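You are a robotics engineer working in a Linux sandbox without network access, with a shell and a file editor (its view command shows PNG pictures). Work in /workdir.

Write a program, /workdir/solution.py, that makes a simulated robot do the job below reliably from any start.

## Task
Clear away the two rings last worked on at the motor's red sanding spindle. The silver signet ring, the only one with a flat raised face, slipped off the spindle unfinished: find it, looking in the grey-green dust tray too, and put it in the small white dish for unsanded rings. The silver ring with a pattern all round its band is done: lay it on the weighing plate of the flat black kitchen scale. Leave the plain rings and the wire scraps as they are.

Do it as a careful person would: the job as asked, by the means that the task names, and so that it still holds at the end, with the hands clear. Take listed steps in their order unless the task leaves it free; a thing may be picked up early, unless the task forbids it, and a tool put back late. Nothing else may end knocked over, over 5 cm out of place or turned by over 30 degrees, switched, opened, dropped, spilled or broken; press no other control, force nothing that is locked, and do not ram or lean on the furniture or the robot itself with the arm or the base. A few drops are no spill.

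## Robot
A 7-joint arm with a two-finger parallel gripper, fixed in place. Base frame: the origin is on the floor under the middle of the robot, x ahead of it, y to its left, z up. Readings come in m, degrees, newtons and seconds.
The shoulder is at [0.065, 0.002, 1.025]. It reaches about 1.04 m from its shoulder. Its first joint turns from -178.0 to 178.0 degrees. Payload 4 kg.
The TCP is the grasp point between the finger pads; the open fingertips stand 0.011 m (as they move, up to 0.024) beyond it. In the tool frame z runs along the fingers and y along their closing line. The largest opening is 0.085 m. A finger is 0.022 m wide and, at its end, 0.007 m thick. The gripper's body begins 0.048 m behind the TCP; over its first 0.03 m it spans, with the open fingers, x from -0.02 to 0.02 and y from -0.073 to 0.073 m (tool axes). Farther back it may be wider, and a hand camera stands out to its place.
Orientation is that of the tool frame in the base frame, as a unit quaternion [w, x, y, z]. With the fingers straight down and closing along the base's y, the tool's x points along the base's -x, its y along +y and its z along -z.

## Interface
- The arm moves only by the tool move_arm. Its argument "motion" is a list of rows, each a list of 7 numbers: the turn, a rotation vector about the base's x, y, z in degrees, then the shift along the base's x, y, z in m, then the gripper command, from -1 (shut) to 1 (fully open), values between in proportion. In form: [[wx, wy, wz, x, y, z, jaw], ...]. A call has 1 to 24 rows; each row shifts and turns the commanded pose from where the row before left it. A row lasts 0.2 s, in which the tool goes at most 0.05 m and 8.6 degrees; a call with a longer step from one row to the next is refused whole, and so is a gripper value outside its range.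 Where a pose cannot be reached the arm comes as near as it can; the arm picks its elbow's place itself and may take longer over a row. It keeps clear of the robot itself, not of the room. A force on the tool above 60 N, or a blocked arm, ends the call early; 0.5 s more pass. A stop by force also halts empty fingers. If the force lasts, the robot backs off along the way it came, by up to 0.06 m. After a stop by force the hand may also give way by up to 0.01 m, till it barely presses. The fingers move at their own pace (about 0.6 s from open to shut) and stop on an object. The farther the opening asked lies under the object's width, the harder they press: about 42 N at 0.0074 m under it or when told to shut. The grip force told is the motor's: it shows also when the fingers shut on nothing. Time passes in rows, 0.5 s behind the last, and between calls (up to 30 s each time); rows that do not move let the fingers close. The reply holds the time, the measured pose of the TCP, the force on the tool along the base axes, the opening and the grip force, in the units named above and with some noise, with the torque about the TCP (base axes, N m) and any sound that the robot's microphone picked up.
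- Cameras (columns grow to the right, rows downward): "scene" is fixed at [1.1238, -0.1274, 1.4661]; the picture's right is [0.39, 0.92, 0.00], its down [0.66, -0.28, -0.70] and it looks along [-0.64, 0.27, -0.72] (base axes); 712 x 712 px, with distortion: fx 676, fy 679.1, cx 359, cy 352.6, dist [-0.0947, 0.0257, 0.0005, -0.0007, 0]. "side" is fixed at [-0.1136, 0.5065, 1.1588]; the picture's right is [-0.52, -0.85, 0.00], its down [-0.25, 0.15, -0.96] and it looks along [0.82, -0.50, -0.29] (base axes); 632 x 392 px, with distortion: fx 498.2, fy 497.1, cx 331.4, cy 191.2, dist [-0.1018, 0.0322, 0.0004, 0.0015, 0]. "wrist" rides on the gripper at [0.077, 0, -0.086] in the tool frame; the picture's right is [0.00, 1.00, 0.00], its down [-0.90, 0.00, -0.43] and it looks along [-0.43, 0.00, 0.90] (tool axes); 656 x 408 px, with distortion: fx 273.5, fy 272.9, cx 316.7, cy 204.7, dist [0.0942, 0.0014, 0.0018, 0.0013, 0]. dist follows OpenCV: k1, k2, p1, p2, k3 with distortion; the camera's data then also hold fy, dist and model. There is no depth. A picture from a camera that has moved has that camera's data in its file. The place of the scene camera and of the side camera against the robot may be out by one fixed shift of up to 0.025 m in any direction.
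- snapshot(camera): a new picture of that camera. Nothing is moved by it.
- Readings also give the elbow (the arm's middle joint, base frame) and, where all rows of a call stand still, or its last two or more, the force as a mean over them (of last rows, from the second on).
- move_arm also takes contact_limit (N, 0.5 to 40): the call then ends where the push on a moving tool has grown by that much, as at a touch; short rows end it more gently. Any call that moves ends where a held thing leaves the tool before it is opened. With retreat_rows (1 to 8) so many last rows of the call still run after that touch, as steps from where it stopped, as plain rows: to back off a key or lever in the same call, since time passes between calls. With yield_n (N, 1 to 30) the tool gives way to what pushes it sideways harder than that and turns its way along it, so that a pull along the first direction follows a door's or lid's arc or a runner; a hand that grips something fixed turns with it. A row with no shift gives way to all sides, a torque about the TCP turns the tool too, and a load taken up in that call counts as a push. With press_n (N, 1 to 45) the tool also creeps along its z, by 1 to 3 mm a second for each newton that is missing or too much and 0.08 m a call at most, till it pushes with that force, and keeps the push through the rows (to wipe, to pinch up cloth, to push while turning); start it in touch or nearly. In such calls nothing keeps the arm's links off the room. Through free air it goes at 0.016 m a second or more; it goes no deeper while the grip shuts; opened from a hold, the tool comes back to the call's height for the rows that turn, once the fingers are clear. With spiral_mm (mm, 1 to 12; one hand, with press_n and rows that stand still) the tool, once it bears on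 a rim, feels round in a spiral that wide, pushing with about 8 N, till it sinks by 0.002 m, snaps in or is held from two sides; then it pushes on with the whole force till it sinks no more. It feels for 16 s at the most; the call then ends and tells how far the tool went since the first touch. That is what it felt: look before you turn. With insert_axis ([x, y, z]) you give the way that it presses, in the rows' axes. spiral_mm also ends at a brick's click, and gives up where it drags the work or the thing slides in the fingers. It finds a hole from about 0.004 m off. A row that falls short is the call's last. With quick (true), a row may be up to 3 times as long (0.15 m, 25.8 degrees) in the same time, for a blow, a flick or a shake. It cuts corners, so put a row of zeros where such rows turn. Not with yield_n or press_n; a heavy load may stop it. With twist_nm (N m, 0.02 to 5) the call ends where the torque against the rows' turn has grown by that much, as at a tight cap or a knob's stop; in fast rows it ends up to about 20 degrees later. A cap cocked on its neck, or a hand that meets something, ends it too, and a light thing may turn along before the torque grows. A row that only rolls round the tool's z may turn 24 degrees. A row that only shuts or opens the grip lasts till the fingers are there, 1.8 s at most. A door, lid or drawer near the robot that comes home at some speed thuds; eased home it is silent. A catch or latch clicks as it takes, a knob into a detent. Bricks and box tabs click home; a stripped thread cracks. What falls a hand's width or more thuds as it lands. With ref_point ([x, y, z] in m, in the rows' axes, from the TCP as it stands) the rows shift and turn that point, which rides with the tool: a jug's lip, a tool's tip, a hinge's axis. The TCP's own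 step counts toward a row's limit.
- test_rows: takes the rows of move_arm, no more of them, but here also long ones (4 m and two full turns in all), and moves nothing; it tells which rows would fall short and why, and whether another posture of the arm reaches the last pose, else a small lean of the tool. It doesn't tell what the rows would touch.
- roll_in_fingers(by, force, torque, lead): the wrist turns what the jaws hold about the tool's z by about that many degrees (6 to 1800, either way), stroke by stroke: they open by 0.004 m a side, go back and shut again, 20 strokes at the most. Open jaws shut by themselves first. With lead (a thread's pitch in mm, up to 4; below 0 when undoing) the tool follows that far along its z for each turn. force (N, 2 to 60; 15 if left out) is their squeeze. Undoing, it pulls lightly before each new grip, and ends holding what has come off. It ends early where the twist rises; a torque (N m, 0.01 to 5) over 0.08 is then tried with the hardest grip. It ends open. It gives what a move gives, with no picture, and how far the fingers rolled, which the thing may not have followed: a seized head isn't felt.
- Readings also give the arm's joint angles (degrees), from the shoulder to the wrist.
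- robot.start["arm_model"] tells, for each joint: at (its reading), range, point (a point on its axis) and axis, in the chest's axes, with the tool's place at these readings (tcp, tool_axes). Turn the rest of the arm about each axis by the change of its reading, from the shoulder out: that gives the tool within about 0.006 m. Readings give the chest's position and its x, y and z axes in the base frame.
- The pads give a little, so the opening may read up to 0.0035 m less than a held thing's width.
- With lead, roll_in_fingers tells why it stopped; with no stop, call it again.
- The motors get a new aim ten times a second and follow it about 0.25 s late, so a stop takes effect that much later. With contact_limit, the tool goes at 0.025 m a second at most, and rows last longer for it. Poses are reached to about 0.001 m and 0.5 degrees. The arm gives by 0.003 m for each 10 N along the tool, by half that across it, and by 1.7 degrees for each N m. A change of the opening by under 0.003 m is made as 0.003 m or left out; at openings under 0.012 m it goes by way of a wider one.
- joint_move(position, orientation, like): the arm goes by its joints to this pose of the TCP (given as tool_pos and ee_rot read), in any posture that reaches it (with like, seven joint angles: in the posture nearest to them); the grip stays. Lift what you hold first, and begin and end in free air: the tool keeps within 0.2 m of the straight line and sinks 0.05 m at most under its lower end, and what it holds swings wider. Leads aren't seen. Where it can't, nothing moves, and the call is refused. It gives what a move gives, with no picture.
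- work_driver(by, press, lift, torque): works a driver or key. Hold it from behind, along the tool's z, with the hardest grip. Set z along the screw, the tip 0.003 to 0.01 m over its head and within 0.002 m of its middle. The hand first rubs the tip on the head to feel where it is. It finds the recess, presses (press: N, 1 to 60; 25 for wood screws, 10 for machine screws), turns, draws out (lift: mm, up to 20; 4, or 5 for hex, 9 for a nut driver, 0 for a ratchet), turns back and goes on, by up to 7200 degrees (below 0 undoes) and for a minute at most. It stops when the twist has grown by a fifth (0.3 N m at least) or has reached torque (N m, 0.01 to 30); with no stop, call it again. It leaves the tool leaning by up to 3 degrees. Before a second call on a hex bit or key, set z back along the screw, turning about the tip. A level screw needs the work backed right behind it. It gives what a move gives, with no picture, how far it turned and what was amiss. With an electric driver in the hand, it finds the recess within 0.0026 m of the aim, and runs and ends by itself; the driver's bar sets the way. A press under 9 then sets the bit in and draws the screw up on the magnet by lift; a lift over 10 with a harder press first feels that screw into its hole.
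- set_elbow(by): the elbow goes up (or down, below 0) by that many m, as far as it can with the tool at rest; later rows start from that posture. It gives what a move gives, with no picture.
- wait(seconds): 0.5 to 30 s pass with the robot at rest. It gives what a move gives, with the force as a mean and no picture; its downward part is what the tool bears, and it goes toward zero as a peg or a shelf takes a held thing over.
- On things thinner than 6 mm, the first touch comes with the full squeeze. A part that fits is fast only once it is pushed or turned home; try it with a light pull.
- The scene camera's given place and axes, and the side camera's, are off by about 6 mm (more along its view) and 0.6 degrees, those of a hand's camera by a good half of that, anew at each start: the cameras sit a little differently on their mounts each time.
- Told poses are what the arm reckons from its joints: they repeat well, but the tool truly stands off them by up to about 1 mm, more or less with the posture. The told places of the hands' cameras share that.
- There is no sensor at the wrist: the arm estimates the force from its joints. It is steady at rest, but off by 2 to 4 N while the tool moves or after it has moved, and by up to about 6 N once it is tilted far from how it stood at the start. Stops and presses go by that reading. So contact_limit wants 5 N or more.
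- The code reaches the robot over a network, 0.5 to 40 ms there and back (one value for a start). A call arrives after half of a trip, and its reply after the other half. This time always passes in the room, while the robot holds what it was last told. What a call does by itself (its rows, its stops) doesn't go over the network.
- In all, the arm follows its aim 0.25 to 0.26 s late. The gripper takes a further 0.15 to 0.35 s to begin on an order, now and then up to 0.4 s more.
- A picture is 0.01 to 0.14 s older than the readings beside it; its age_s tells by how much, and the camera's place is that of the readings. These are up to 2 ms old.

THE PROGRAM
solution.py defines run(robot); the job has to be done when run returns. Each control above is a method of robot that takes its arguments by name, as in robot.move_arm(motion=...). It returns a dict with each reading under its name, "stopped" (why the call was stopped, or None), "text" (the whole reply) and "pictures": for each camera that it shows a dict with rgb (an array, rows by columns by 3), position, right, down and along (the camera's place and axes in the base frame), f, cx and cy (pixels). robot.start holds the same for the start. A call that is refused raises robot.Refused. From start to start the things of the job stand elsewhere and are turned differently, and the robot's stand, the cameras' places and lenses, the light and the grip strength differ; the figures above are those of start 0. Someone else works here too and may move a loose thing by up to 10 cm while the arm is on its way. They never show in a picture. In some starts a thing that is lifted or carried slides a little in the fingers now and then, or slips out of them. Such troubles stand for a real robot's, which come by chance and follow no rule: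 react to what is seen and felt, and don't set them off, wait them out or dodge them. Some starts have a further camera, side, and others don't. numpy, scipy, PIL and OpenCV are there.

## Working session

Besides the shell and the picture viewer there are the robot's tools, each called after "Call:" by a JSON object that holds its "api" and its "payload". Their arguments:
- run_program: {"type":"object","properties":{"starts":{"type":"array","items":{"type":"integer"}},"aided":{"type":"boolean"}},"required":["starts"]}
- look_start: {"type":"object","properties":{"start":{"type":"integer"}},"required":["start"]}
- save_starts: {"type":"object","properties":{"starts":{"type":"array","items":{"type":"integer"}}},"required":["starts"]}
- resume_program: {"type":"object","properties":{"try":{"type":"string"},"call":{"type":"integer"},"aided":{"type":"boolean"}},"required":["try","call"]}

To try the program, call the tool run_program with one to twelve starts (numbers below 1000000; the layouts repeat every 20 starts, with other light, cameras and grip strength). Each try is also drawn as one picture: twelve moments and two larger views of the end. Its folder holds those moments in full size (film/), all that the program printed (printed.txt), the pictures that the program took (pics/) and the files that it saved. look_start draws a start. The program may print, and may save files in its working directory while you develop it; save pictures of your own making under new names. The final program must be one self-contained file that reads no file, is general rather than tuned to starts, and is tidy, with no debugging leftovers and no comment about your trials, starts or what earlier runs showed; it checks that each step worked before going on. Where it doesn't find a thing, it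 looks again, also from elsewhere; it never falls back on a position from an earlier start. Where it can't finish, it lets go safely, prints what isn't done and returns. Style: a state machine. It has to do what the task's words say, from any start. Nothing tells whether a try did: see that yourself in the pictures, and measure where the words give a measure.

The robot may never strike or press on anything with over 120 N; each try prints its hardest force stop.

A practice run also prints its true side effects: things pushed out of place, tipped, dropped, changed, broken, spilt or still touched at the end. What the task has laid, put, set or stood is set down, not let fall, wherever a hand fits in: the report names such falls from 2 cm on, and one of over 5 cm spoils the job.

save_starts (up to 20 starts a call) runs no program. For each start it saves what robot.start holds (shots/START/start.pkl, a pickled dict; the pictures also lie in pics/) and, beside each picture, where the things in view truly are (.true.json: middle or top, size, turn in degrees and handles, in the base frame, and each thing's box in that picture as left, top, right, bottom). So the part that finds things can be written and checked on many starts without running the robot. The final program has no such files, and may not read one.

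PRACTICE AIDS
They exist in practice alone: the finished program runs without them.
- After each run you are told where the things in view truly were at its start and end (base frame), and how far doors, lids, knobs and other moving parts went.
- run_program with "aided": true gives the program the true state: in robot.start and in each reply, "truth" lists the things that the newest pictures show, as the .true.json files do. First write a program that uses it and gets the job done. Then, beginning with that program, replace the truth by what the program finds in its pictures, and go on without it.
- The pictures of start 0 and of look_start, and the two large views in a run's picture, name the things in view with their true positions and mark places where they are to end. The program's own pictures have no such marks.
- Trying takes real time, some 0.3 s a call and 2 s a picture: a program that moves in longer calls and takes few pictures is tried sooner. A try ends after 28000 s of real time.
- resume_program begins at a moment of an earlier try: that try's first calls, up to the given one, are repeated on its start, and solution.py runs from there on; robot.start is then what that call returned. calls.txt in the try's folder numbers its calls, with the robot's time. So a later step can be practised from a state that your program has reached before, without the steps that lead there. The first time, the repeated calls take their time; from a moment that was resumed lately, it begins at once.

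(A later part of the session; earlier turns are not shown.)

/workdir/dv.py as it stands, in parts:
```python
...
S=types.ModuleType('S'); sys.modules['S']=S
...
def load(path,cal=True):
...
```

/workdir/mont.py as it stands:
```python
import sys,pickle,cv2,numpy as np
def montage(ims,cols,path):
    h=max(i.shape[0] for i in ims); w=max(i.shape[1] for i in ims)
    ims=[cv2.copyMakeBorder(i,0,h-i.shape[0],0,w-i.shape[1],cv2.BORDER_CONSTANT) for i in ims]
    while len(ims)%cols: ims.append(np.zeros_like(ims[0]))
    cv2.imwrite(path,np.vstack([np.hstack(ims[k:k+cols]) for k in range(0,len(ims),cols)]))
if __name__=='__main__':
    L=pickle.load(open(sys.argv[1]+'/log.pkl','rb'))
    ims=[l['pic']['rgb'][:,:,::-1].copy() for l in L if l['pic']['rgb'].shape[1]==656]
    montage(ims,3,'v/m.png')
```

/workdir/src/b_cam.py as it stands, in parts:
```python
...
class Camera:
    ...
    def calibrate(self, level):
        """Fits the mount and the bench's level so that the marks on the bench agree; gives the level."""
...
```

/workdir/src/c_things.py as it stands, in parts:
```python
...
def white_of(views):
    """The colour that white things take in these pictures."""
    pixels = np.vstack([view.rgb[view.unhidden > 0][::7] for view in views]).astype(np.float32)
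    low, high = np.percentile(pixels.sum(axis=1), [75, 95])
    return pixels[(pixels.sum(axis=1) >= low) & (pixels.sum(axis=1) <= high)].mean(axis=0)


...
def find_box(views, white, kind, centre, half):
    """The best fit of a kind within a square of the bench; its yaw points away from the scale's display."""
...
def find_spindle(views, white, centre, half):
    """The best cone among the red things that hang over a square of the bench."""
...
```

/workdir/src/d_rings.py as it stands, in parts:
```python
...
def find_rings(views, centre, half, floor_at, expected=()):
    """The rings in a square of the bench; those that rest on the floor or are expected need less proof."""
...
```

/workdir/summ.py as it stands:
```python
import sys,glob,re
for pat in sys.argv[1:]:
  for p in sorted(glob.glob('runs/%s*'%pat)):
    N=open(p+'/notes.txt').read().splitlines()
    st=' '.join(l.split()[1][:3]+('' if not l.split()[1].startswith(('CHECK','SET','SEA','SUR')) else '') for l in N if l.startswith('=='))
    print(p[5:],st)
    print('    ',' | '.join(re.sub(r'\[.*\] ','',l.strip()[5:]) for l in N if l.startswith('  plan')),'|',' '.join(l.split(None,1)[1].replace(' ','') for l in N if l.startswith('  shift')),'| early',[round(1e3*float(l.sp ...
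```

Call:
{"api": "run_program", "payload": {"starts": [221,344,466,588,610,733,855,977,1098,1119]}}

```text
start 221: the program ran to its end; ended at 245 s after 121 calls; force stops 0; side effects: none; picture: runs/012_start221/film.png
truly, at the start (base frame, m): large polished silver signet ring middle [0.489, 0.37, 0.77], turned -90.0 degrees; casting dish middle [0.715, 0.051, 0.769], turned -158.0 degrees; large patterned polished silver ring middle [0.38, 0.248, 0.767], turned -117.0 degrees; kitchen scale pan top [0.458, -0.111, 0.778], turned -94.0 degrees; sanding spindle middle [0.411, 0.418, 0.845], turned to 0.0 degrees (shut 0.0, open 360.0); small narrow plain cast silver ring middle [0.352, 0.342, 0.764], turned -90.0 degrees; brown wire scrap middle [0.395, 0.357, 0.765], turned -90.0 degrees; wire scrap middle [0.4, 0.398, 0.765], turned -90.0 degrees; mid-size wide plain polished silver ring middle [0.405, 0.209, 0.772], turned -167.0 degrees; mid-size wide plain polished silver ring middle [0.406, 0.197, 0.766], turned 147.0 degrees; wire scrap middle [0.455, 0.428, 0.765], turned -90.0 degrees; dust tray middle [0.479, 0.379, 0.783], turned -87.0 degrees; small narrow plain cast silver ring middle [0.453, 0.246, 0.765], turned -90.0 degrees; mid-size wide plain cast silver ring middle [0.432, 0.187, 0.765], turned -90.0 degrees; upper newspaper sheet middle [0.49, 0.318, 0.761], its own corners [[0.293, 0.485, 0.761], [0.302, 0.141, 0.765], [0.687, 0.15, 0.764], [0.678, 0.495, 0.766]], 100% lying open; lower newspaper sheet middle [0.492, 0.34, 0.76], its own corners [[0.295, 0.491, 0.76], [0.32, 0.162, 0.76], [0.688, 0.189, 0.761], [0.664, 0.518, 0.761]], 100% lying open
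truly, at the end (base frame, m): large polished silver signet ring middle [0.722, 0.039, 0.77], turned -4.0 degrees; casting dish middle [0.715, 0.051, 0.769], turned -158.0 degrees; large patterned polished silver ring middle [0.456, -0.113, 0.785], turned 161.0 degrees; kitchen scale pan top [0.458, -0.111, 0.778], turned -94.0 degrees; sanding spindle middle [0.411, 0.418, 0.845], turned to 0.0 degrees (shut 0.0, open 360.0); mid-size wide plain polished silver ring middle [0.405, 0.209, 0.772], turned -167.0 degrees; small narrow plain cast silver ring middle [0.453, 0.246, 0.765], turned -90.0 degrees; mid-size wide plain cast silver ring middle [0.432, 0.187, 0.765], turned -90.0 degrees; mid-size wide plain polished silver ring middle [0.406, 0.197, 0.766], turned 147.0 degrees; red polishing mop middle [0.585, 0.244, 0.769], turned -90.0 degrees; upper newspaper sheet middle [0.49, 0.318, 0.761], its own corners [[0.293, 0.485, 0.761], [0.302, 0.141, 0.765], [0.687, 0.15, 0.764], [0.678, 0.495, 0.766]], 100% lying open; lower newspaper sheet middle [0.492, 0.34, 0.76], its own corners [[0.295, 0.491, 0.76], [0.32, 0.162, 0.76], [0.688, 0.189, 0.761], [0.664, 0.518, 0.761]], 100% lying open; dust tray middle [0.479, 0.379, 0.783], turned -87.0 degrees; brown wire scrap middle [0.395, 0.357, 0.765], turned -90.0 degrees; paint brush middle [0.415, 0.055, 0.768], turned 6.0 degrees; small narrow plain cast silver ring middle [0.352, 0.342, 0.764], turned -90.0 degrees
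truly, parts that move: sanding spindle turns from 0 (shut) to 360 (open) degrees: 0 at the start, 0 to 0 on the way, 0 at the end; kitchen scale tare button slides from 0 (shut) to 2 (open) mm: -0 at the start, -0 to -0 on the way, -0 at the end
done: the signet ring to the white dish
done: the patterned ring to the kitchen scale

start 344: the program ran to its end; ended at 247 s after 121 calls; force stops 0; side effects: none; picture: runs/012_start344/film.png
truly, at the start (base frame, m): large polished silver signet ring middle [0.539, 0.37, 0.77], turned -90.0 degrees; casting dish middle [0.774, 0.055, 0.769], turned -13.0 degrees; large patterned polished silver ring middle [0.451, 0.251, 0.767], turned 104.0 degrees; kitchen scale pan top [0.508, -0.111, 0.778], turned -94.0 degrees; paint brush middle [0.465, 0.055, 0.768], turned 6.0 degrees; kitchen scale middle [0.49, -0.11, 0.769], turned -94.0 degrees; mid-size wide plain cast silver ring middle [0.482, 0.187, 0.765], turned -90.0 degrees; small narrow plain cast silver ring middle [0.738, 0.046, 0.768], turned -134.0 degrees; mid-size wide plain polished silver ring middle [0.456, 0.196, 0.766], turned 147.0 degrees; mid-size wide plain polished silver ring middle [0.455, 0.209, 0.772], turned -167.0 degrees; kitchen scale tare button middle [0.4, -0.159, 0.779], slid to -0.0 (shut 0.0, open 0.002); dish for sanded rings middle [0.715, -0.115, 0.769], turned -95.0 degrees; small narrow plain cast silver ring middle [0.503, 0.246, 0.765], turned -90.0 degrees; red polishing mop middle [0.635, 0.244, 0.769], turned -90.0 degrees; brown wire scrap middle [0.543, 0.259, 0.762], turned -90.0 degrees; large wide plain cast silver ring middle [0.802, 0.033, 0.769], turned 0.0 degrees
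truly, at the end (base frame, m): large polished silver signet ring middle [0.776, 0.068, 0.77], turned -40.0 degrees; casting dish middle [0.774, 0.055, 0.769], turned -13.0 degrees; large patterned polished silver ring middle [0.507, -0.113, 0.785], turned 43.0 degrees; kitchen scale pan top [0.508, -0.111, 0.778], turned -94.0 degrees; mid-size wide plain polished silver ring middle [0.455, 0.209, 0.772], turned -167.0 degrees; sanding spindle middle [0.461, 0.418, 0.845], turned to 0.0 degrees (shut 0.0, open 360.0); mid-size wide plain polished silver ring middle [0.456, 0.196, 0.766], turned 147.0 degrees; mid-size wide plain cast silver ring middle [0.482, 0.187, 0.765], turned -90.0 degrees; small narrow plain cast silver ring middle [0.503, 0.246, 0.765], turned -90.0 degrees; upper newspaper sheet middle [0.54, 0.318, 0.761], its own corners [[0.343, 0.485, 0.761], [0.352, 0.141, 0.765], [0.737, 0.15, 0.764], [0.728, 0.495, 0.766]], 100% lying open; lower newspaper sheet middle [0.542, 0.34, 0.76], its own corners [[0.345, 0.491, 0.76], [0.37, 0.162, 0.76], [0.738, 0.189, 0.761], [0.714, 0.518, 0.761]], 100% lying open; small narrow plain cast silver ring middle [0.402, 0.342, 0.764], turned -90.0 degrees; red polishing mop middle [0.635, 0.244, 0.769], turned -90.0 degrees; dust tray middle [0.529, 0.379, 0.783], turned -87.0 degrees; paint brush middle [0.465, 0.055, 0.768], turned 6.0 degrees; wire scrap middle [0.505, 0.428, 0.765], turned -90.0 degrees
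truly, parts that move: kitchen scale tare button slides from 0 (shut) to 2 (open) mm: -0 at the start, -0 to -0 on the way, -0 at the end; sanding spindle turns from 0 (shut) to 360 (open) degrees: 0 at the start, 0 to 0 on the way, 0 at the end; lock bolt slides from 0 (shut) to 14 (open) mm: -0 at the start, -0 to -0 on the way, -0 at the end; table drawer slides from 0 (shut) to 330 (open) mm: 92 at the start, 92 to 92 on the way, 92 at the end
done: the signet ring to the white dish
done: the patterned ring to the kitchen scale

start 466: the program did not end by itself; ended at 69 s after 32 calls; force stops 0; side effects: none; picture: runs/012_start466/film.png
truly, at the start (base frame, m): large polished silver signet ring middle [0.489, 0.37, 0.77], turned -90.0 degrees; casting dish middle [0.722, 0.068, 0.769], turned -83.0 degrees; large patterned polished silver ring middle [0.394, 0.255, 0.767], turned 7.0 degrees; kitchen scale pan top [0.458, -0.111, 0.778], turned -94.0 degrees; kitchen scale middle [0.44, -0.11, 0.769], turned -94.0 degrees; kitchen scale tare button middle [0.35, -0.159, 0.779], slid to -0.0 (shut 0.0, open 0.002); dish for sanded rings middle [0.665, -0.115, 0.769], turned -95.0 degrees; paint brush middle [0.415, 0.055, 0.768], turned 6.0 degrees; large wide plain cast silver ring middle [0.711, 0.034, 0.769], turned -70.0 degrees
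truly, at the end (base frame, m): large polished silver signet ring middle [0.489, 0.37, 0.77], turned -90.0 degrees; casting dish middle [0.722, 0.068, 0.769], turned -83.0 degrees; large patterned polished silver ring middle [0.394, 0.255, 0.767], turned 7.0 degrees; kitchen scale pan top [0.458, -0.111, 0.778], turned -94.0 degrees; sanding spindle middle [0.411, 0.418, 0.845], turned to 0.0 degrees (shut 0.0, open 360.0); dust tray middle [0.479, 0.379, 0.783], turned -87.0 degrees; wire scrap middle [0.455, 0.428, 0.765], turned -90.0 degrees; lower newspaper sheet middle [0.492, 0.34, 0.76], its own corners [[0.295, 0.491, 0.76], [0.32, 0.162, 0.76], [0.688, 0.189, 0.761], [0.664, 0.518, 0.761]], 100% lying open; upper newspaper sheet middle [0.49, 0.318, 0.761], its own corners [[0.293, 0.485, 0.761], [0.302, 0.141, 0.765], [0.687, 0.15, 0.764], [0.678, 0.495, 0.766]], 100% lying open; wire scrap middle [0.4, 0.398, 0.765], turned -90.0 degrees; brown wire scrap middle [0.395, 0.357, 0.765], turned -90.0 degrees; wire scrap middle [0.398, 0.435, 0.765], turned -90.0 degrees; brown wire scrap middle [0.493, 0.259, 0.762], turned -90.0 degrees; small narrow plain cast silver ring middle [0.453, 0.246, 0.765], turned -90.0 degrees; small narrow plain cast silver ring middle [0.352, 0.342, 0.764], turned -90.0 degrees; red polishing mop middle [0.585, 0.244, 0.769], turned -90.0 degrees
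truly, parts that move: kitchen scale tare button slides from 0 (shut) to 2 (open) mm: -0 at the start, -0 to -0 on the way, -0 at the end; sanding spindle turns from 0 (shut) to 360 (open) degrees: 0 at the start, 0 to 0 on the way, 0 at the end

start 588: the program ran to its end; ended at 269 s after 136 calls; force stops 0; side effects: none; picture: runs/012_start588/film.png
truly, at the start (base frame, m): large polished silver signet ring middle [0.539, 0.37, 0.77], turned -90.0 degrees; casting dish middle [0.675, 0.079, 0.769], turned 169.0 degrees; large patterned polished silver ring middle [0.47, 0.25, 0.767], turned -90.0 degrees; kitchen scale pan top [0.508, -0.111, 0.778], turned -94.0 degrees; sanding spindle middle [0.461, 0.418, 0.845], turned to 0.0 degrees (shut 0.0, open 360.0); small narrow plain cast silver ring middle [0.402, 0.342, 0.764], turned -90.0 degrees; mid-size wide plain polished silver ring middle [0.455, 0.209, 0.772], turned -167.0 degrees; mid-size wide plain polished silver ring middle [0.456, 0.197, 0.766], turned 147.0 degrees; lock bolt middle [0.277, 0.546, 0.721], slid to -0.0 (shut 0.0, open 0.014); wire scrap middle [0.505, 0.428, 0.765], turned -90.0 degrees; drawer key middle [0.246, 0.546, 0.708], turned to -0.0 degrees (shut 0.0, open 90.0); small narrow plain cast silver ring middle [0.503, 0.246, 0.765], turned -90.0 degrees; dust tray middle [0.529, 0.379, 0.783], turned -87.0 degrees; mid-size wide plain cast silver ring middle [0.482, 0.187, 0.765], turned -90.0 degrees; upper newspaper sheet middle [0.54, 0.318, 0.761], its own corners [[0.343, 0.485, 0.761], [0.352, 0.141, 0.765], [0.737, 0.15, 0.764], [0.728, 0.495, 0.766]], 100% lying open; lower newspaper sheet middle [0.542, 0.34, 0.76], its own corners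 [[0.345, 0.491, 0.76], [0.37, 0.162, 0.76], [0.738, 0.189, 0.761], [0.714, 0.518, 0.761]], 100% lying open
truly, at the end (base frame, m): large polished silver signet ring middle [0.677, 0.066, 0.77], turned -43.0 degrees; casting dish middle [0.676, 0.079, 0.769], turned 169.0 degrees; large patterned polished silver ring middle [0.51, -0.112, 0.785], turned -55.0 degrees; kitchen scale pan top [0.508, -0.111, 0.778], turned -94.0 degrees; sanding spindle middle [0.461, 0.418, 0.845], turned to 0.0 degrees (shut 0.0, open 360.0); mid-size wide plain polished silver ring middle [0.455, 0.209, 0.772], turned -167.0 degrees; mid-size wide plain polished silver ring middle [0.456, 0.197, 0.766], turned 147.0 degrees; mid-size wide plain cast silver ring middle [0.482, 0.187, 0.765], turned -90.0 degrees; small narrow plain cast silver ring middle [0.503, 0.246, 0.765], turned -90.0 degrees; brown wire scrap middle [0.543, 0.259, 0.762], turned -90.0 degrees; upper newspaper sheet middle [0.54, 0.318, 0.761], its own corners [[0.343, 0.485, 0.761], [0.352, 0.141, 0.765], [0.737, 0.15, 0.764], [0.728, 0.495, 0.766]], 100% lying open; lower newspaper sheet middle [0.542, 0.34, 0.76], its own corners [[0.345, 0.491, 0.76], [0.37, 0.162, 0.76], [0.738, 0.189, 0.761], [0.714, 0.518, 0.761]], 100% lying open; small narrow plain cast silver ring middle [0.402, 0.342, 0.764], turned -90.0 degrees; red polishing mop middle [0.635, 0.244, 0.769], turned -90.0 degrees; dust tray middle [0.529, 0.379, 0.783], turned -87.0 degrees; paint brush middle [0.465, 0.055, 0.768], turned 6.0 degrees
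truly, parts that move: sanding spindle turns from 0 (shut) to 360 (open) degrees: 0 at the start, 0 to 0 on the way, 0 at the end; lock bolt slides from 0 (shut) to 14 (open) mm: -0 at the start, -0 to -0 on the way, -0 at the end; drawer key turns from 0 (shut) to 90 (open) degrees: -0 at the start, -0 to -0 on the way, -0 at the end; kitchen scale tare button slides from 0 (shut) to 2 (open) mm: -0 at the start, -0 to -0 on the way, -0 at the end; table drawer slides from 0 (shut) to 330 (open) mm: 92 at the start, 92 to 92 on the way, 92 at the end
grasp: the patterned ring does not show where it was
done: the signet ring to the white dish
done: the patterned ring to the kitchen scale

start 610: the program ran to its end; ended at 261 s after 126 calls; force stops 0; side effects: none; picture: runs/012_start610/film.png
truly, at the start (base frame, m): large polished silver signet ring middle [0.589, 0.32, 0.77], turned -90.0 degrees; casting dish middle [0.829, 0.001, 0.769], turned 16.0 degrees; large patterned polished silver ring middle [0.488, 0.203, 0.767], turned 9.0 degrees; kitchen scale pan top [0.558, -0.161, 0.778], turned -94.0 degrees; mid-size wide plain polished silver ring middle [0.505, 0.159, 0.772], turned -167.0 degrees; sanding spindle middle [0.511, 0.368, 0.845], turned to 0.0 degrees (shut 0.0, open 360.0); mid-size wide plain polished silver ring middle [0.506, 0.147, 0.766], turned 147.0 degrees; mid-size wide plain cast silver ring middle [0.532, 0.137, 0.765], turned -90.0 degrees; small narrow plain cast silver ring middle [0.553, 0.196, 0.765], turned -90.0 degrees; small narrow plain cast silver ring middle [0.452, 0.292, 0.764], turned -90.0 degrees; brown wire scrap middle [0.495, 0.307, 0.765], turned -90.0 degrees; upper newspaper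 sheet middle [0.59, 0.268, 0.761], its own corners [[0.393, 0.435, 0.761], [0.402, 0.091, 0.765], [0.787, 0.1, 0.764], [0.778, 0.445, 0.766]], 100% lying open; wire scrap middle [0.5, 0.348, 0.765], turned -90.0 degrees; lower newspaper sheet middle [0.592, 0.29, 0.76], its own corners [[0.395, 0.441, 0.76], [0.42, 0.112, 0.76], [0.788, 0.139, 0.761], [0.764, 0.468, 0.761]], 100% lying open; dust tray middle [0.579, 0.329, 0.783], turned -87.0 degrees; paint brush middle [0.515, 0.005, 0.768], turned 6.0 degrees
truly, at the end (base frame, m): large polished silver signet ring middle [0.829, 0.007, 0.77], turned -124.0 degrees; casting dish middle [0.829, 0.001, 0.769], turned 16.0 degrees; large patterned polished silver ring middle [0.556, -0.162, 0.785], turned -60.0 degrees; kitchen scale pan top [0.558, -0.161, 0.778], turned -94.0 degrees; sanding spindle middle [0.511, 0.368, 0.845], turned to 0.0 degrees (shut 0.0, open 360.0); mid-size wide plain polished silver ring middle [0.505, 0.159, 0.772], turned -167.0 degrees; mid-size wide plain polished silver ring middle [0.506, 0.147, 0.766], turned 147.0 degrees; small narrow plain cast silver ring middle [0.553, 0.196, 0.765], turned -90.0 degrees; small narrow plain cast silver ring middle [0.452, 0.292, 0.764], turned -90.0 degrees; mid-size wide plain cast silver ring middle [0.532, 0.137, 0.765], turned -90.0 degrees; brown wire scrap middle [0.593, 0.209, 0.762], turned -90.0 degrees; dust tray middle [0.579, 0.329, 0.783], turned -87.0 degrees; upper newspaper sheet middle [0.59, 0.268, 0.761], its own corners [[0.393, 0.435, 0.761], [0.402, 0.091, 0.765], [0.787, 0.1, 0.764], [0.778, 0.445, 0.766]], 100% lying open; lower newspaper sheet middle [0.592, 0.29, 0.76], its own corners [[0.395, 0.441, 0.76],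 [0.42, 0.112, 0.76], [0.788, 0.139, 0.761], [0.764, 0.468, 0.761]], 100% lying open; wire scrap middle [0.555, 0.378, 0.765], turned -90.0 degrees; red polishing mop middle [0.685, 0.194, 0.769], turned -90.0 degrees
truly, parts that move: sanding spindle turns from 0 (shut) to 360 (open) degrees: 0 at the start, 0 to 0 on the way, 0 at the end; kitchen scale tare button slides from 0 (shut) to 2 (open) mm: -0 at the start, -0 to -0 on the way, -0 at the end; table drawer slides from 0 (shut) to 330 (open) mm: 92 at the start, 92 to 92 on the way, 92 at the end; lock bolt slides from 0 (shut) to 14 (open) mm: -0 at the start, -0 to -0 on the way, -0 at the end; drawer key turns from 0 (shut) to 90 (open) degrees: -0 at the start, -0 to -0 on the way, -0 at the end
set_down: the floor of the white dish was not felt where it should be
done: the signet ring to the white dish
done: the patterned ring to the kitchen scale

start 733: the program ran to its end; ended at 278 s after 136 calls; force stops 0; side effects: none; picture: runs/012_start733/film.png
truly, at the start (base frame, m): large polished silver signet ring middle [0.489, 0.37, 0.77], turned -90.0 degrees; casting dish middle [0.628, 0.08, 0.769], turned -6.0 degrees; large patterned polished silver ring middle [0.42, 0.25, 0.767], turned -90.0 degrees; kitchen scale pan top [0.458, -0.111, 0.778], turned -94.0 degrees; mid-size wide plain polished silver ring middle [0.405, 0.209, 0.772], turned -167.0 degrees; mid-size wide plain cast silver ring middle [0.432, 0.187, 0.765], turned -90.0 degrees; mid-size wide plain polished silver ring middle [0.406, 0.197, 0.766], turned 147.0 degrees; small narrow plain cast silver ring middle [0.453, 0.246, 0.765], turned -90.0 degrees; paint brush middle [0.415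, 0.055, 0.768], turned 6.0 degrees; brown wire scrap middle [0.493, 0.259, 0.762], turned -90.0 degrees; sanding spindle middle [0.411, 0.418, 0.845], turned to 0.0 degrees (shut 0.0, open 360.0); upper newspaper sheet middle [0.49, 0.318, 0.761], its own corners [[0.293, 0.485, 0.761], [0.302, 0.141, 0.765], [0.687, 0.15, 0.764], [0.678, 0.495, 0.766]], 100% lying open; red polishing mop middle [0.585, 0.244, 0.769], turned -90.0 degrees; brown wire scrap middle [0.395, 0.357, 0.765], turned -90.0 degrees; small narrow plain cast silver ring middle [0.352, 0.342, 0.764], turned -90.0 degrees; lower newspaper sheet middle [0.492, 0.34, 0.76], its own corners [[0.295, 0.491, 0.76], [0.32, 0.162, 0.76], [0.688, 0.189, 0.761], [0.664, 0.518, 0.761]], 100% lying open
truly, at the end (base frame, m): large polished silver signet ring middle [0.63, 0.091, 0.77], turned -29.0 degrees; casting dish middle [0.628, 0.08, 0.769], turned -6.0 degrees; large patterned polished silver ring middle [0.459, -0.112, 0.785], turned -136.0 degrees; kitchen scale pan top [0.458, -0.111, 0.778], turned -94.0 degrees; sanding spindle middle [0.411, 0.418, 0.845], turned to 0.0 degrees (shut 0.0, open 360.0); mid-size wide plain polished silver ring middle [0.405, 0.209, 0.772], turned -167.0 degrees; small narrow plain cast silver ring middle [0.453, 0.246, 0.765], turned -90.0 degrees; mid-size wide plain cast silver ring middle [0.432, 0.187, 0.765], turned -90.0 degrees; brown wire scrap middle [0.493, 0.259, 0.762], turned -90.0 degrees; mid-size wide plain polished silver ring middle [0.406, 0.197, 0.766], turned 147.0 degrees; red polishing mop middle [0.585, 0.244, 0.769], turned -90.0 degrees; upper newspaper sheet middle [0.49, 0.318, 0.761], its own corners [[0.293, 0.485, 0.761],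 [0.302, 0.141, 0.765], [0.687, 0.15, 0.764], [0.678, 0.495, 0.766]], 100% lying open; lower newspaper sheet middle [0.492, 0.34, 0.76], its own corners [[0.295, 0.491, 0.76], [0.32, 0.162, 0.76], [0.688, 0.189, 0.761], [0.664, 0.518, 0.761]], 100% lying open; dust tray middle [0.478, 0.379, 0.783], turned -87.0 degrees; brown wire scrap middle [0.395, 0.357, 0.765], turned -90.0 degrees; paint brush middle [0.415, 0.055, 0.768], turned 6.0 degrees
truly, parts that move: sanding spindle turns from 0 (shut) to 360 (open) degrees: 0 at the start, 0 to 0 on the way, 0 at the end; kitchen scale tare button slides from 0 (shut) to 2 (open) mm: -0 at the start, -0 to -0 on the way, -0 at the end
grasp: the patterned ring does not show where it was
done: the signet ring to the white dish
done: the patterned ring to the kitchen scale

start 855: the program ran to its end; ended at 248 s after 121 calls; force stops 0; side effects: none; picture: runs/012_start855/film.png
truly, at the start (base frame, m): large polished silver signet ring middle [0.489, 0.42, 0.77], turned -90.0 degrees; casting dish middle [0.687, 0.097, 0.769], turned -160.0 degrees; large patterned polished silver ring middle [0.385, 0.303, 0.767], turned -30.0 degrees; kitchen scale pan top [0.458, -0.061, 0.778], turned -94.0 degrees; paint brush middle [0.415, 0.105, 0.768], turned 6.0 degrees; kitchen scale middle [0.44, -0.06, 0.769], turned -94.0 degrees; kitchen scale tare button middle [0.35, -0.109, 0.779], slid to -0.0 (shut 0.0, open 0.002); mid-size wide plain cast silver ring middle [0.432, 0.237, 0.765], turned -90.0 degrees; large wide plain cast silver ring middle [0.652, 0.1, 0.769], turned -147.0 degrees; mid-size wide plain polished silver ring middle [0.406, 0.247, 0.766], turned 147.0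 degrees; mid-size wide plain polished silver ring middle [0.405, 0.259, 0.772], turned -167.0 degrees; dish for sanded rings middle [0.665, -0.065, 0.769], turned -95.0 degrees; small narrow plain cast silver ring middle [0.453, 0.296, 0.765], turned -90.0 degrees; small narrow plain cast silver ring middle [0.712, 0.124, 0.768], turned 79.0 degrees; brown wire scrap middle [0.493, 0.309, 0.762], turned -90.0 degrees; red polishing mop middle [0.585, 0.294, 0.769], turned -90.0 degrees
truly, at the end (base frame, m): large polished silver signet ring middle [0.688, 0.091, 0.77], turned -103.0 degrees; casting dish middle [0.687, 0.097, 0.769], turned -160.0 degrees; large patterned polished silver ring middle [0.456, -0.063, 0.785], turned -97.0 degrees; kitchen scale pan top [0.458, -0.061, 0.778], turned -94.0 degrees; mid-size wide plain cast silver ring middle [0.432, 0.237, 0.765], turned -90.0 degrees; mid-size wide plain polished silver ring middle [0.405, 0.259, 0.772], turned -167.0 degrees; mid-size wide plain polished silver ring middle [0.406, 0.247, 0.766], turned 147.0 degrees; small narrow plain cast silver ring middle [0.453, 0.296, 0.765], turned -90.0 degrees; brown wire scrap middle [0.493, 0.309, 0.762], turned -90.0 degrees; red polishing mop middle [0.585, 0.294, 0.769], turned -90.0 degrees; paint brush middle [0.415, 0.105, 0.768], turned 6.0 degrees; sanding spindle middle [0.411, 0.468, 0.845], turned to 0.0 degrees (shut 0.0, open 360.0); upper newspaper sheet middle [0.49, 0.368, 0.761], its own corners [[0.294, 0.535, 0.761], [0.302, 0.191, 0.765], [0.687, 0.2, 0.764], [0.678, 0.545, 0.766]], 100% lying open; lower newspaper sheet middle [0.492, 0.39, 0.76], its own corners [[0.295, 0.541, 0.76], [0.32, 0.212, 0.76], [0.688, 0.239, 0.761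], [0.664, 0.568, 0.761]], 100% lying open; dust tray middle [0.479, 0.429, 0.783], turned -87.0 degrees; large wide plain cast silver ring middle [0.652, 0.1, 0.769], turned -147.0 degrees
truly, parts that move: kitchen scale tare button slides from 0 (shut) to 2 (open) mm: -0 at the start, -0 to -0 on the way, -0 at the end; sanding spindle turns from 0 (shut) to 360 (open) degrees: 0 at the start, 0 to 0 on the way, 0 at the end; table drawer slides from 0 (shut) to 330 (open) mm: 92 at the start, 92 to 92 on the way, 92 at the end
done: the signet ring to the white dish
done: the patterned ring to the kitchen scale

start 977: the program ran to its end; ended at 228 s after 113 calls; force stops 0; side effects: none; picture: runs/012_start977/film.png
truly, at the start (base frame, m): large polished silver signet ring middle [0.489, 0.37, 0.77], turned -90.0 degrees; casting dish middle [0.666, 0.064, 0.769], turned 15.0 degrees; large patterned polished silver ring middle [0.418, 0.258, 0.767], turned 49.0 degrees; kitchen scale pan top [0.458, -0.111, 0.778], turned -94.0 degrees; sanding spindle middle [0.411, 0.418, 0.845], turned to 0.0 degrees (shut 0.0, open 360.0); small narrow plain cast silver ring middle [0.352, 0.342, 0.764], turned -90.0 degrees; brown wire scrap middle [0.395, 0.357, 0.765], turned -90.0 degrees; wire scrap middle [0.4, 0.399, 0.765], turned -90.0 degrees; mid-size wide plain polished silver ring middle [0.405, 0.209, 0.772], turned -167.0 degrees; wire scrap middle [0.398, 0.435, 0.765], turned -90.0 degrees; mid-size wide plain polished silver ring middle [0.406, 0.197, 0.766], turned 146.0 degrees; small narrow plain cast silver ring middle [0.453, 0.246, 0.765], turned -90.0 degrees; dust tray middle [0.479, 0.38, 0.783], turned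 -87.0 degrees; mid-size wide plain cast silver ring middle [0.432, 0.187, 0.765], turned -90.0 degrees; wire scrap middle [0.455, 0.428, 0.765], turned -90.0 degrees; upper newspaper sheet middle [0.49, 0.318, 0.761], its own corners [[0.293, 0.485, 0.761], [0.302, 0.141, 0.765], [0.687, 0.15, 0.764], [0.678, 0.495, 0.766]], 100% lying open
truly, at the end (base frame, m): large polished silver signet ring middle [0.66, 0.077, 0.77], turned 169.0 degrees; casting dish middle [0.666, 0.064, 0.769], turned 15.0 degrees; large patterned polished silver ring middle [0.457, -0.111, 0.785], turned 54.0 degrees; kitchen scale pan top [0.458, -0.111, 0.778], turned -94.0 degrees; sanding spindle middle [0.411, 0.418, 0.845], turned to 0.0 degrees (shut 0.0, open 360.0); mid-size wide plain polished silver ring middle [0.405, 0.209, 0.772], turned -167.0 degrees; small narrow plain cast silver ring middle [0.453, 0.246, 0.765], turned -90.0 degrees; mid-size wide plain cast silver ring middle [0.432, 0.187, 0.765], turned -90.0 degrees; brown wire scrap middle [0.493, 0.259, 0.762], turned -90.0 degrees; mid-size wide plain polished silver ring middle [0.406, 0.197, 0.766], turned 146.0 degrees; red polishing mop middle [0.585, 0.244, 0.769], turned -90.0 degrees; upper newspaper sheet middle [0.49, 0.318, 0.761], its own corners [[0.293, 0.485, 0.761], [0.302, 0.141, 0.765], [0.687, 0.15, 0.764], [0.678, 0.495, 0.766]], 100% lying open; lower newspaper sheet middle [0.492, 0.34, 0.76], its own corners [[0.295, 0.491, 0.76], [0.319, 0.162, 0.76], [0.688, 0.189, 0.761], [0.664, 0.519, 0.761]], 100% lying open; dust tray middle [0.478, 0.379, 0.783], turned -87.0 degrees; brown wire scrap middle [0.395, 0.357, 0.765], turned -90.0 degrees; paint brush middle [0.415, 0.055, 0.768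], turned 6.0 degrees
truly, parts that move: sanding spindle turns from 0 (shut) to 360 (open) degrees: 0 at the start, 0 to 0 on the way, 0 at the end; kitchen scale tare button slides from 0 (shut) to 2 (open) mm: -0 at the start, -0 to -0 on the way, -0 at the end
done: the signet ring to the white dish
done: the patterned ring to the kitchen scale

start 1098: the program ran to its end; ended at 249 s after 121 calls; force stops 0; side effects: none; picture: runs/012_start1098/film.png
truly, at the start (base frame, m): large polished silver signet ring middle [0.589, 0.42, 0.77], turned -90.0 degrees; casting dish middle [0.788, 0.086, 0.769], turned -174.0 degrees; large patterned polished silver ring middle [0.52, 0.3, 0.767], turned -90.0 degrees; kitchen scale pan top [0.558, -0.061, 0.778], turned -94.0 degrees; kitchen scale tare button middle [0.45, -0.109, 0.779], slid to -0.0 (shut 0.0, open 0.002); kitchen scale middle [0.54, -0.06, 0.769], turned -94.0 degrees; paint brush middle [0.515, 0.105, 0.768], turned 6.0 degrees; dish for sanded rings middle [0.765, -0.065, 0.769], turned -95.0 degrees; large wide plain cast silver ring middle [0.755, 0.098, 0.769], turned -161.0 degrees
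truly, at the end (base frame, m): large polished silver signet ring middle [0.79, 0.08, 0.77], turned -123.0 degrees; casting dish middle [0.789, 0.086, 0.769], turned -174.0 degrees; large patterned polished silver ring middle [0.556, -0.063, 0.785], turned -46.0 degrees; kitchen scale pan top [0.558, -0.061, 0.778], turned -94.0 degrees; mid-size wide plain polished silver ring middle [0.505, 0.259, 0.772], turned -167.0 degrees; mid-size wide plain polished silver ring middle [0.506, 0.247, 0.766], turned 147.0 degrees; mid-size wide plain cast silver ring middle [0.532, 0.237, 0.765], turned -90.0 degrees; small narrow plain cast silver ring middle [0.553, 0.296, 0.765], turned -90.0 degrees; paint brush middle [0.515, 0.105, 0.768], turned 6.0 degrees; sanding spindle middle [0.511, 0.468, 0.845], turned to 0.0 degrees (shut 0.0, open 360.0); brown wire scrap middle [0.593, 0.309, 0.762], turned -90.0 degrees; small narrow plain cast silver ring middle [0.452, 0.392, 0.764], turned -90.0 degrees; brown wire scrap middle [0.495, 0.407, 0.765], turned -90.0 degrees; upper newspaper sheet middle [0.59, 0.368, 0.761], its own corners [[0.394, 0.535, 0.761], [0.402, 0.191, 0.765], [0.787, 0.2, 0.764], [0.778, 0.545, 0.766]], 100% lying open; lower newspaper sheet middle [0.592, 0.39, 0.76], its own corners [[0.395, 0.541, 0.76], [0.42, 0.212, 0.76], [0.789, 0.239, 0.761], [0.764, 0.568, 0.761]], 100% lying open; red polishing mop middle [0.685, 0.294, 0.769], turned -90.0 degrees
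truly, parts that move: kitchen scale tare button slides from 0 (shut) to 2 (open) mm: -0 at the start, -0 to -0 on the way, -0 at the end; sanding spindle turns from 0 (shut) to 360 (open) degrees: 0 at the start, 0 to 0 on the way, 0 at the end
done: the signet ring to the white dish
done: the patterned ring to the kitchen scale

start 1119: the program ran to its end; ended at 233 s after 113 calls; force stops 0; side effects: none; picture: runs/012_start1119/film.png
truly, at the start (base frame, m): large polished silver signet ring middle [0.539, 0.32, 0.77], turned -90.0 degrees; casting dish middle [0.704, 0.022, 0.769], turned -2.0 degrees; large patterned polished silver ring middle [0.435, 0.212, 0.767], turned 121.0 degrees; kitchen scale pan top [0.508, -0.161, 0.778], turned -94.0 degrees; sanding spindle middle [0.461, 0.368, 0.845], turned to 0.0 degrees (shut 0.0, open 360.0); mid-size wide plain polished silver ring middle [0.455, 0.159, 0.772], turned -167.0 degrees; mid-size wide plain polished silver ring middle [0.456, 0.146, 0.766], turned 147.0 degrees; mid-size wide plain cast silver ring middle [0.482, 0.137, 0.765], turned -90.0 degrees; small narrow plain cast silver ring middle [0.503, 0.196, 0.765], turned -90.0 degrees; small narrow plain cast silver ring middle [0.402, 0.292, 0.764], turned -90.0 degrees; brown wire scrap middle [0.445, 0.307, 0.765], turned -90.0 degrees; upper newspaper sheet middle [0.54, 0.268, 0.761], its own corners [[0.343, 0.435, 0.761], [0.352, 0.091, 0.765], [0.737, 0.1, 0.764], [0.728, 0.445, 0.766]], 100% lying open; paint brush middle [0.465, 0.005, 0.768], turned 6.0 degrees; dust tray middle [0.529, 0.329, 0.783], turned -87.0 degrees; lower newspaper sheet middle [0.542, 0.29, 0.76], its own corners [[0.345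, 0.441, 0.76], [0.37, 0.112, 0.76], [0.738, 0.139, 0.761], [0.714, 0.468, 0.761]], 100% lying open; wire scrap middle [0.45, 0.348, 0.765], turned -90.0 degrees
truly, at the end (base frame, m): large polished silver signet ring middle [0.705, 0.033, 0.77], turned -25.0 degrees; casting dish middle [0.705, 0.022, 0.769], turned -2.0 degrees; large patterned polished silver ring middle [0.506, -0.163, 0.785], turned 109.0 degrees; kitchen scale pan top [0.508, -0.161, 0.778], turned -94.0 degrees; sanding spindle middle [0.461, 0.368, 0.845], turned to 0.0 degrees (shut 0.0, open 360.0); mid-size wide plain polished silver ring middle [0.455, 0.159, 0.772], turned -167.0 degrees; small narrow plain cast silver ring middle [0.503, 0.196, 0.765], turned -90.0 degrees; mid-size wide plain polished silver ring middle [0.456, 0.146, 0.766], turned 147.0 degrees; brown wire scrap middle [0.543, 0.209, 0.762], turned -90.0 degrees; mid-size wide plain cast silver ring middle [0.482, 0.137, 0.765], turned -90.0 degrees; brown wire scrap middle [0.444, 0.306, 0.765], turned -90.0 degrees; upper newspaper sheet middle [0.54, 0.268, 0.761], its own corners [[0.343, 0.435, 0.761], [0.352, 0.091, 0.765], [0.737, 0.1, 0.764], [0.728, 0.445, 0.766]], 100% lying open; dust tray middle [0.528, 0.329, 0.783], turned -87.0 degrees; lower newspaper sheet middle [0.542, 0.29, 0.76], its own corners [[0.345, 0.441, 0.76], [0.37, 0.112, 0.76], [0.738, 0.139, 0.761], [0.714, 0.468, 0.761]], 100% lying open; small narrow plain cast silver ring middle [0.402, 0.292, 0.764], turned -90.0 degrees; wire scrap middle [0.449, 0.348, 0.765], turned -90.0 degrees
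truly, parts that move: sanding spindle turns from 0 (shut) to 360 (open) degrees: 0 at the start, 0 to 0 on the way, 0 at the end; kitchen scale tare button slides from 0 (shut) to 2 (open) mm: -0 at the start, -0 to -0 on the way, -0 at the end; table drawer slides from 0 (shut) to 330 (open) mm: 92 at the start, 92 to 92 on the way, 92 at the end; lock bolt slides from 0 (shut) to 14 (open) mm: -0 at the start, -0 to -0 on the way, -0 at the end
done: the signet ring to the white dish
done: the patterned ring to the kitchen scale
```

```bash
cd /workdir; ls -la runs/012_start466; cat runs/012_start466/printed.txt; tail -8 runs/012_start466/notes.txt; tail -4 runs/012_start466/calls.txt; python3 summ.py 012 | grep -v REA; sed -n '/GRASP patt/,/CARRY patt/p' runs/012_start588/notes.txt | head -8;  sed -n '/GRASP patt/,/CARRY patt/p' runs/012_start733/notes.txt | head -8; sed -n '/CARRY sig/,/CHECK_GOAL/p' runs/012_start610/notes.txt | cut -c1-260
```

```text
total 1284
drwxr-xr-x  4 agent agent    4096 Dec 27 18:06 .
drwxr-xr-x 56 agent agent    4096 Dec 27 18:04 ..
-rw-r--r--  1 agent agent     599 Jan  1  1970 calls.txt
drwxr-xr-x  2 agent agent    4096 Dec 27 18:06 film
-rw-r--r--  1 agent agent 1223164 Jan  1  1970 film.png
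-rw-r--r--  1 agent agent     708 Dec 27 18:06 notes.txt
drwxr-xr-x  2 agent agent    4096 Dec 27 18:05 pics
-rw-r--r--  1 agent agent       0 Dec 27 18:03 printed.txt
-rw-r--r--  1 agent agent   63679 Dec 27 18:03 solution.py
== CHECK_GOAL signet ring t 26.6 cpu 13 pic 7
  box white dish 0.94 [0.723 0.068 0.76 ] 96
  box blue dish 0.27 [ 0.667 -0.113  0.76 ] 86
  rings at [0.722 0.068 0.763] 0.07 4 level 0.7596
     sc0.73 [0.7109 0.0341 0.768 ] r11.33 b10.9 t2 p5 flat sd6.8 pd4.1
     sc0.56 [0.7024 0.0984 0.767 ] r10.31 b8.8 t3 p5 flat sd11.1 pd10.4
== SEARCH signet ring t 50.8 cpu 19 pic 11
  box dust tray 0.55 [0.478 0.38  0.76 ] 2
29 66.2 s move_arm
30 66.2 s snapshot
31 69.1 s move_arm
32 69.1 s snapshot
     yaw 25 pitch 0 0.036 gap 11.6 | yaw -4 pitch 10 0.034 gap 4.6 | yaw -50 pitch -10 0.036 gap 7.0 | yaw -7 pitch -10 0.034 gap 49.9 | [0.-0.0.] [0.2-0.40.] | early [-0.1, 0.0] hb ['0.93', '0.79']
     yaw 26 pitch 0 0.036 gap 11.0 | yaw 93 pitch 0 0.034 gap 5.9 | yaw 56 pitch 0 0.036 gap 8.9 | yaw 52 pitch 0 0.034 gap 57.2 | [0.0.0.] [0.-0.30.] | early [0.2, 0.3] hb ['0.95', '0.51']
     yaw 27 pitch 0 0.036 gap 9.5 | yaw 113 pitch 0 0.034 gap 7.0 | yaw 68 pitch 0 0.036 gap 8.3 | yaw -14 pitch 0 0.034 gap 49.1 | [-0.1-0.10.] [0.5-0.30.] | early [-1.1, 0.1] hb ['0.83', '0.76']
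     yaw 25 pitch 0 0.036 gap 12.2 | yaw 75 pitch 10 0.034 gap 5.4 | yaw 49 pitch 0 0.036 gap 9.3 | yaw -12 pitch 0 0.034 gap 49.0 | [0.40.10.] [0.30.0.] | early [-1.6, -2.2] hb ['0.99', '0.78']
      |  | early [] hb []
     yaw 30 pitch 0 0.036 gap 8.0 | yaw 81 pitch 0 0.034 gap 5.9 | yaw 28 pitch 10 0.036 gap 5.8 | yaw -47 pitch -10 0.036 gap 7.2 | yaw -12 pitch -10 0.034 gap 49.4 | [0.1-0.0.] None | early [1.0, 0.3] hb ['0.83', '0.75']
     yaw 29 pitch 0 0.036 gap 8.8 | yaw 26 pitch 10 0.034 gap 5.1 | yaw -5 pitch 10 0.034 gap 4.0 | yaw 53 pitch 0 0.036 gap 8.2 | yaw -16 pitch 0 0.034 gap 48.8 | [-0.30.30.] [-0.2-0.10.] | early [None, -2.5, 0.1] hb ['0.93', '0.93', '0.75']
     yaw 27 pitch 0 0.036 gap 9.7 | yaw 88 pitch 0 0.034 gap 6.2 | yaw 26 pitch 10 0.036 gap 6.1 | yaw 26 pitch 10 0.036 gap 6.3 | yaw -14 pitch 10 0.034 gap 49.0 | [0.0.20.] None | early [-0.2, -2.6] hb ['0.95', '0.53']
     yaw 26 pitch 0 0.036 gap 11.5 | yaw 13 pitch 0 0.034 gap 4.5 | yaw 58 pitch 0 0.036 gap 9.1 | yaw -8 pitch 0 0.034 gap 49.3 | [0.1-0.10.] [0.20.0.] | early [-0.7, 0.3] hb ['0.95', '0.76']
     yaw 27 pitch 0 0.036 gap 9.8 | yaw -73 pitch 0 0.034 gap 7.2 | yaw -53 pitch -10 0.036 gap 7.7 | yaw -49 pitch -10 0.034 gap 53.1 | [-0.20.40.] [0.50.30.] | early [-1.1, 0.6] hb ['0.74', '0.69']
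== GRASP patterned ring t 180.3 cpu 58 pic 37
  plan [0.4662 0.2489 0.7899] yaw 28 pitch 10 0.036 gap 5.8
  move True {'contact_limit': 8} [0.4595, 0.2456, 0.8288] None w 0.036 [-1.3, 0.7, -1.0] 
  shift None
== RECOVER patterned ring t 192.5 cpu 58 pic 38
== SEARCH patterned ring t 193.4 cpu 58 pic 38
== EXAMINE patterned ring t 193.4 cpu 58 pic 38
  box dust tray 0.44 [0.527 0.377 0.761] 1
== GRASP patterned ring t 184.4 cpu 59 pic 37
  plan [0.4161 0.2484 0.7893] yaw 26 pitch 10 0.036 gap 6.1
  move True {'contact_limit': 8} [0.4095, 0.2458, 0.8289] None w 0.0356 [-0.7, 0.7, 0.2] 
  shift None
== RECOVER patterned ring t 196.1 cpu 59 pic 38
== SEARCH patterned ring t 197.1 cpu 59 pic 38
== EXAMINE patterned ring t 197.1 cpu 59 pic 38
  box dust tray 0.36 [0.478 0.378 0.76 ] 0
== CARRY signet ring t 112.0 cpu 37 pic 20
  plan [0.8189 0.0057 0.7955] yaw 26 pitch 10 0.034 gap 5.1
  move True {'pace': 0.03} [0.8141, 0.0027, 0.8295] None w 0.0244 [-1.1, 1.5, -0.9] 
  hoverbox 0.93 [0.829 0.001 0.764]
== SET_DOWN signet ring t 116.2 cpu 38 pic 21
  move True {'contact_limit': 6} [0.8169, 0.0057, 0.804] None w 0.0244 [0.4, -0.1, 0.7] 
  move True {'pace': 0.002, 'contact_limit': 6} [0.822, 0.0067, 0.7914] None w 0.024 [-0.2, 0.4, 4.8] 
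  early None
== RECOVER signet ring t 120.7 cpu 38 pic 21
  move True {'pace': 0.015} [0.8147, 0.0035, 0.8265] None w 0.024 [0.0, 0.2, -0.3] 
== FIND_GOAL signet ring t 122.0 cpu 38 pic 21
  move True {'pace': 0.03} [0.7705, 0.0059, 0.9269] None w 0.024 [-0.9, 1.0, -1.0] 
  move True {'pace': 0.03} [0.7754, 0.0053, 0.928] None w 0.024 [0.7, 0.9, -0.9] 
  move True {'pace': 0.03} [0.776, -0.0017, 0.9295] None w 0.024 [-1.8, 1.4, 1.0] 
  move True {'pace': 0.03} [0.7707, -0.0038, 0.9252] None w 0.024 [0.6, 2.0, 0.4] 
  box white dish 0.91 [0.827 0.001 0.762] 16
  box blue dish 0.81 [ 0.762 -0.163  0.762] 86
  rings at [0.828 0.001 0.767] 0.12 4 level 0.7621
     sc0.80 [ 0.8619 -0.0047  0.7697] r11.09 b9.2 t2 p9 flat sd7.2 pd6.0
     sc0.49 [ 0.8    -0.0244  0.7695] r10.29 b8.9 t7 p8 flat sd10.1 pd10.5
== CARRY signet ring t 134.8 cpu 46 pic 25
  plan [0.8232 0.0073 0.7939] yaw -5 pitch 10 0.034 gap 4.0
  move True {'pace': 0.03} [0.8174, 0.0084, 0.828] None w 0.024 [-0.5, -0.5, -0.2] 
  hoverbox 0.93 [0.829 0.001 0.762]
== SET_DOWN signet ring t 146.3 cpu 46 pic 26
  move True {'contact_limit': 6} [0.8217, 0.0075, 0.8024] None w 0.024 [0.4, 1.1, 0.7] 
  move False {'pace': 0.002, 'contact_limit': 6} [0.8244, 0.0074, 0.7914] stopped in row 10: the force on the tool changed by as much as was asked; the commanded pose now lies on the row's line, as far along as the tool got w 0.024 [-0.1, 2.0, 1.0] [6.0, 72.8,
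  early -0.0024603536132637993
== CHECK_GOAL signet ring t 153.5 cpu 46 pic 26
```

```bash
cd /workdir; free -m; cat /sys/fs/cgroup/memory.max /sys/fs/cgroup/memory.peak /sys/fs/cgroup/memory.events 2>/dev/null; dmesg 2>/dev/null | tail -5; ulimit -a | grep -i mem; nproc; ls runs/012_start466/pics | wc -l; python3 - <<'EOF'
from dv import *
import resource,tracemalloc
cam,V,level,T=load('runs/011_start3100')
print('after load',resource.getrusage(0).ru_maxrss/1e3)
sv=V[:7]; w=S.white_of(sv); c=np.array([0.62,0.18,level])
tracemalloc.start()
def m(n,f):
    tracemalloc.reset_peak(); t=time.time(); f(); print(n,'peak MB %.0f'%(tracemalloc.get_traced_memory()[1]/1e6),'rss %.0f'%(resource.getrusage(0).ru_maxrss/1e3),'%.1fs'%(time.time()-t))
m('box',lambda:S.find_box(sv,w,S.SCALE,c,0.45))
m('spindle',lambda:S.find_spindle(sv,w,c,0.45))
m('rings close',lambda:S.find_rings(V[15:19],np.array([0.589,0.42,level]),0.07,lambda p:level))
m('rings wide',lambda:S.find_rings(V[11:15],np.array([0.589,0.42,level]),0.12,lambda p:level))
m('spindle2',lambda:S.find_spindle(V[:14],w,c,0.7))
cam.views=V[:19]; m('cal',lambda:cam.calibrate(level))
EOF
```

```text
               total        used        free      shared  buff/cache   available
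Mem:            3984         362        3200          13         646        3622
Swap:              0           0           0
max locked memory           (kbytes, -l) 8192
max memory size             (kbytes, -m) unlimited
virtual memory              (kbytes, -v) unlimited
2
36
after load 293.892
box peak MB 55 rss 362 2.1s
spindle peak MB 230 rss 555 2.6s
rings close peak MB 214 rss 555 4.6s
rings wide peak MB 539 rss 881 9.4s
spindle2 peak MB 730 rss 1064 6.7s
cal peak MB 52 rss 1064 2.7s
```

Call:
{"api": "run_program", "payload": {"starts": [466]}}

```text
start 466: the program ran to its end; ended at 236 s after 121 calls; force stops 0; side effects: none; picture: runs/013_start466/film.png
truly, at the start (base frame, m): large polished silver signet ring middle [0.489, 0.37, 0.77], turned -90.0 degrees; casting dish middle [0.722, 0.068, 0.769], turned -83.0 degrees; large patterned polished silver ring middle [0.394, 0.255, 0.767], turned 7.0 degrees; kitchen scale pan top [0.458, -0.111, 0.778], turned -94.0 degrees; kitchen scale middle [0.44, -0.11, 0.769], turned -94.0 degrees; kitchen scale tare button middle [0.35, -0.159, 0.779], slid to -0.0 (shut 0.0, open 0.002); dish for sanded rings middle [0.665, -0.115, 0.769], turned -95.0 degrees; paint brush middle [0.415, 0.055, 0.768], turned 6.0 degrees; large wide plain cast silver ring middle [0.711, 0.034, 0.769], turned -70.0 degrees
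truly, at the end (base frame, m): large polished silver signet ring middle [0.735, 0.074, 0.77], turned -114.0 degrees; casting dish middle [0.723, 0.068, 0.769], turned -83.0 degrees; large patterned polished silver ring middle [0.459, -0.113, 0.785], turned -69.0 degrees; kitchen scale pan top [0.458, -0.111, 0.778], turned -94.0 degrees; sanding spindle middle [0.411, 0.418, 0.845], turned to 0.0 degrees (shut 0.0, open 360.0); mid-size wide plain polished silver ring middle [0.405, 0.209, 0.772], turned -167.0 degrees; small narrow plain cast silver ring middle [0.453, 0.246, 0.765], turned -90.0 degrees; mid-size wide plain cast silver ring middle [0.432, 0.187, 0.765], turned -90.0 degrees; brown wire scrap middle [0.493, 0.259, 0.762], turned -90.0 degrees; mid-size wide plain polished silver ring middle [0.406, 0.196, 0.766], turned 147.0 degrees; red polishing mop middle [0.585, 0.244, 0.769], turned -90.0 degrees; upper newspaper sheet middle [0.49, 0.318, 0.761], its own corners [[0.293, 0.485, 0.761], [0.302, 0.141, 0.765], [0.687, 0.15, 0.764], [0.678, 0.495, 0.766]], 100% lying open; lower newspaper sheet middle [0.492, 0.34, 0.76], its own corners [[0.295, 0.491, 0.76], [0.32, 0.162, 0.76], [0.688, 0.189, 0.761], [0.664, 0.518, 0.761]], 100% lying open; dust tray middle [0.479, 0.379, 0.783], turned -87.0 degrees; brown wire scrap middle [0.395, 0.357, 0.765], turned -90.0 degrees; paint brush middle [0.415, 0.055, 0.768], turned 6.0 degrees
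truly, parts that move: kitchen scale tare button slides from 0 (shut) to 2 (open) mm: -0 at the start, -0 to -0 on the way, -0 at the end; sanding spindle turns from 0 (shut) to 360 (open) degrees: 0 at the start, 0 to 0 on the way, 0 at the end
done: the signet ring to the white dish
done: the patterned ring to the kitchen scale
```

```bash
cd /workdir; for r in runs/012_*; do echo $r $(grep -o "level 0.[0-9]*" $r/notes.txt | cut -c7- | head -6); done; python3 - <<'EOF'
from dv import *
ims=[]
for p in ('runs/012_start588','runs/012_start733'):
    cam,V,level,T=load(p); v=V[37]; im=v.rgb[:,:,::-1].copy(); im[v.unhidden==0]//=2; ims.append(im)
montage(ims,2,'v/m.png')
EOF
```

```text
runs/012_start1098 0.7608 0.7614 0.7616 0.7616 0.7616 0.7616
runs/012_start1119 0.7613 0.7613 0.7610 0.7610 0.7610 0.7610
runs/012_start221 0.7628 0.7627 0.7623 0.7623 0.7623 0.7623
runs/012_start344 0.7633 0.7634 0.7630 0.7630 0.7630 0.7630
runs/012_start466 0.7596
runs/012_start588 0.7610 0.7612 0.7610 0.7610 0.7610 0.7610
runs/012_start610 0.7638 0.7630 0.7621 0.7621 0.7621 0.7621
runs/012_start733 0.7601 0.7603 0.7604 0.7604 0.7604 0.7604
runs/012_start855 0.7616 0.7618 0.7613 0.7613 0.7613 0.7613
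runs/012_start977 0.7619 0.7616 0.7614 0.7614 0.7614 0.7614
```

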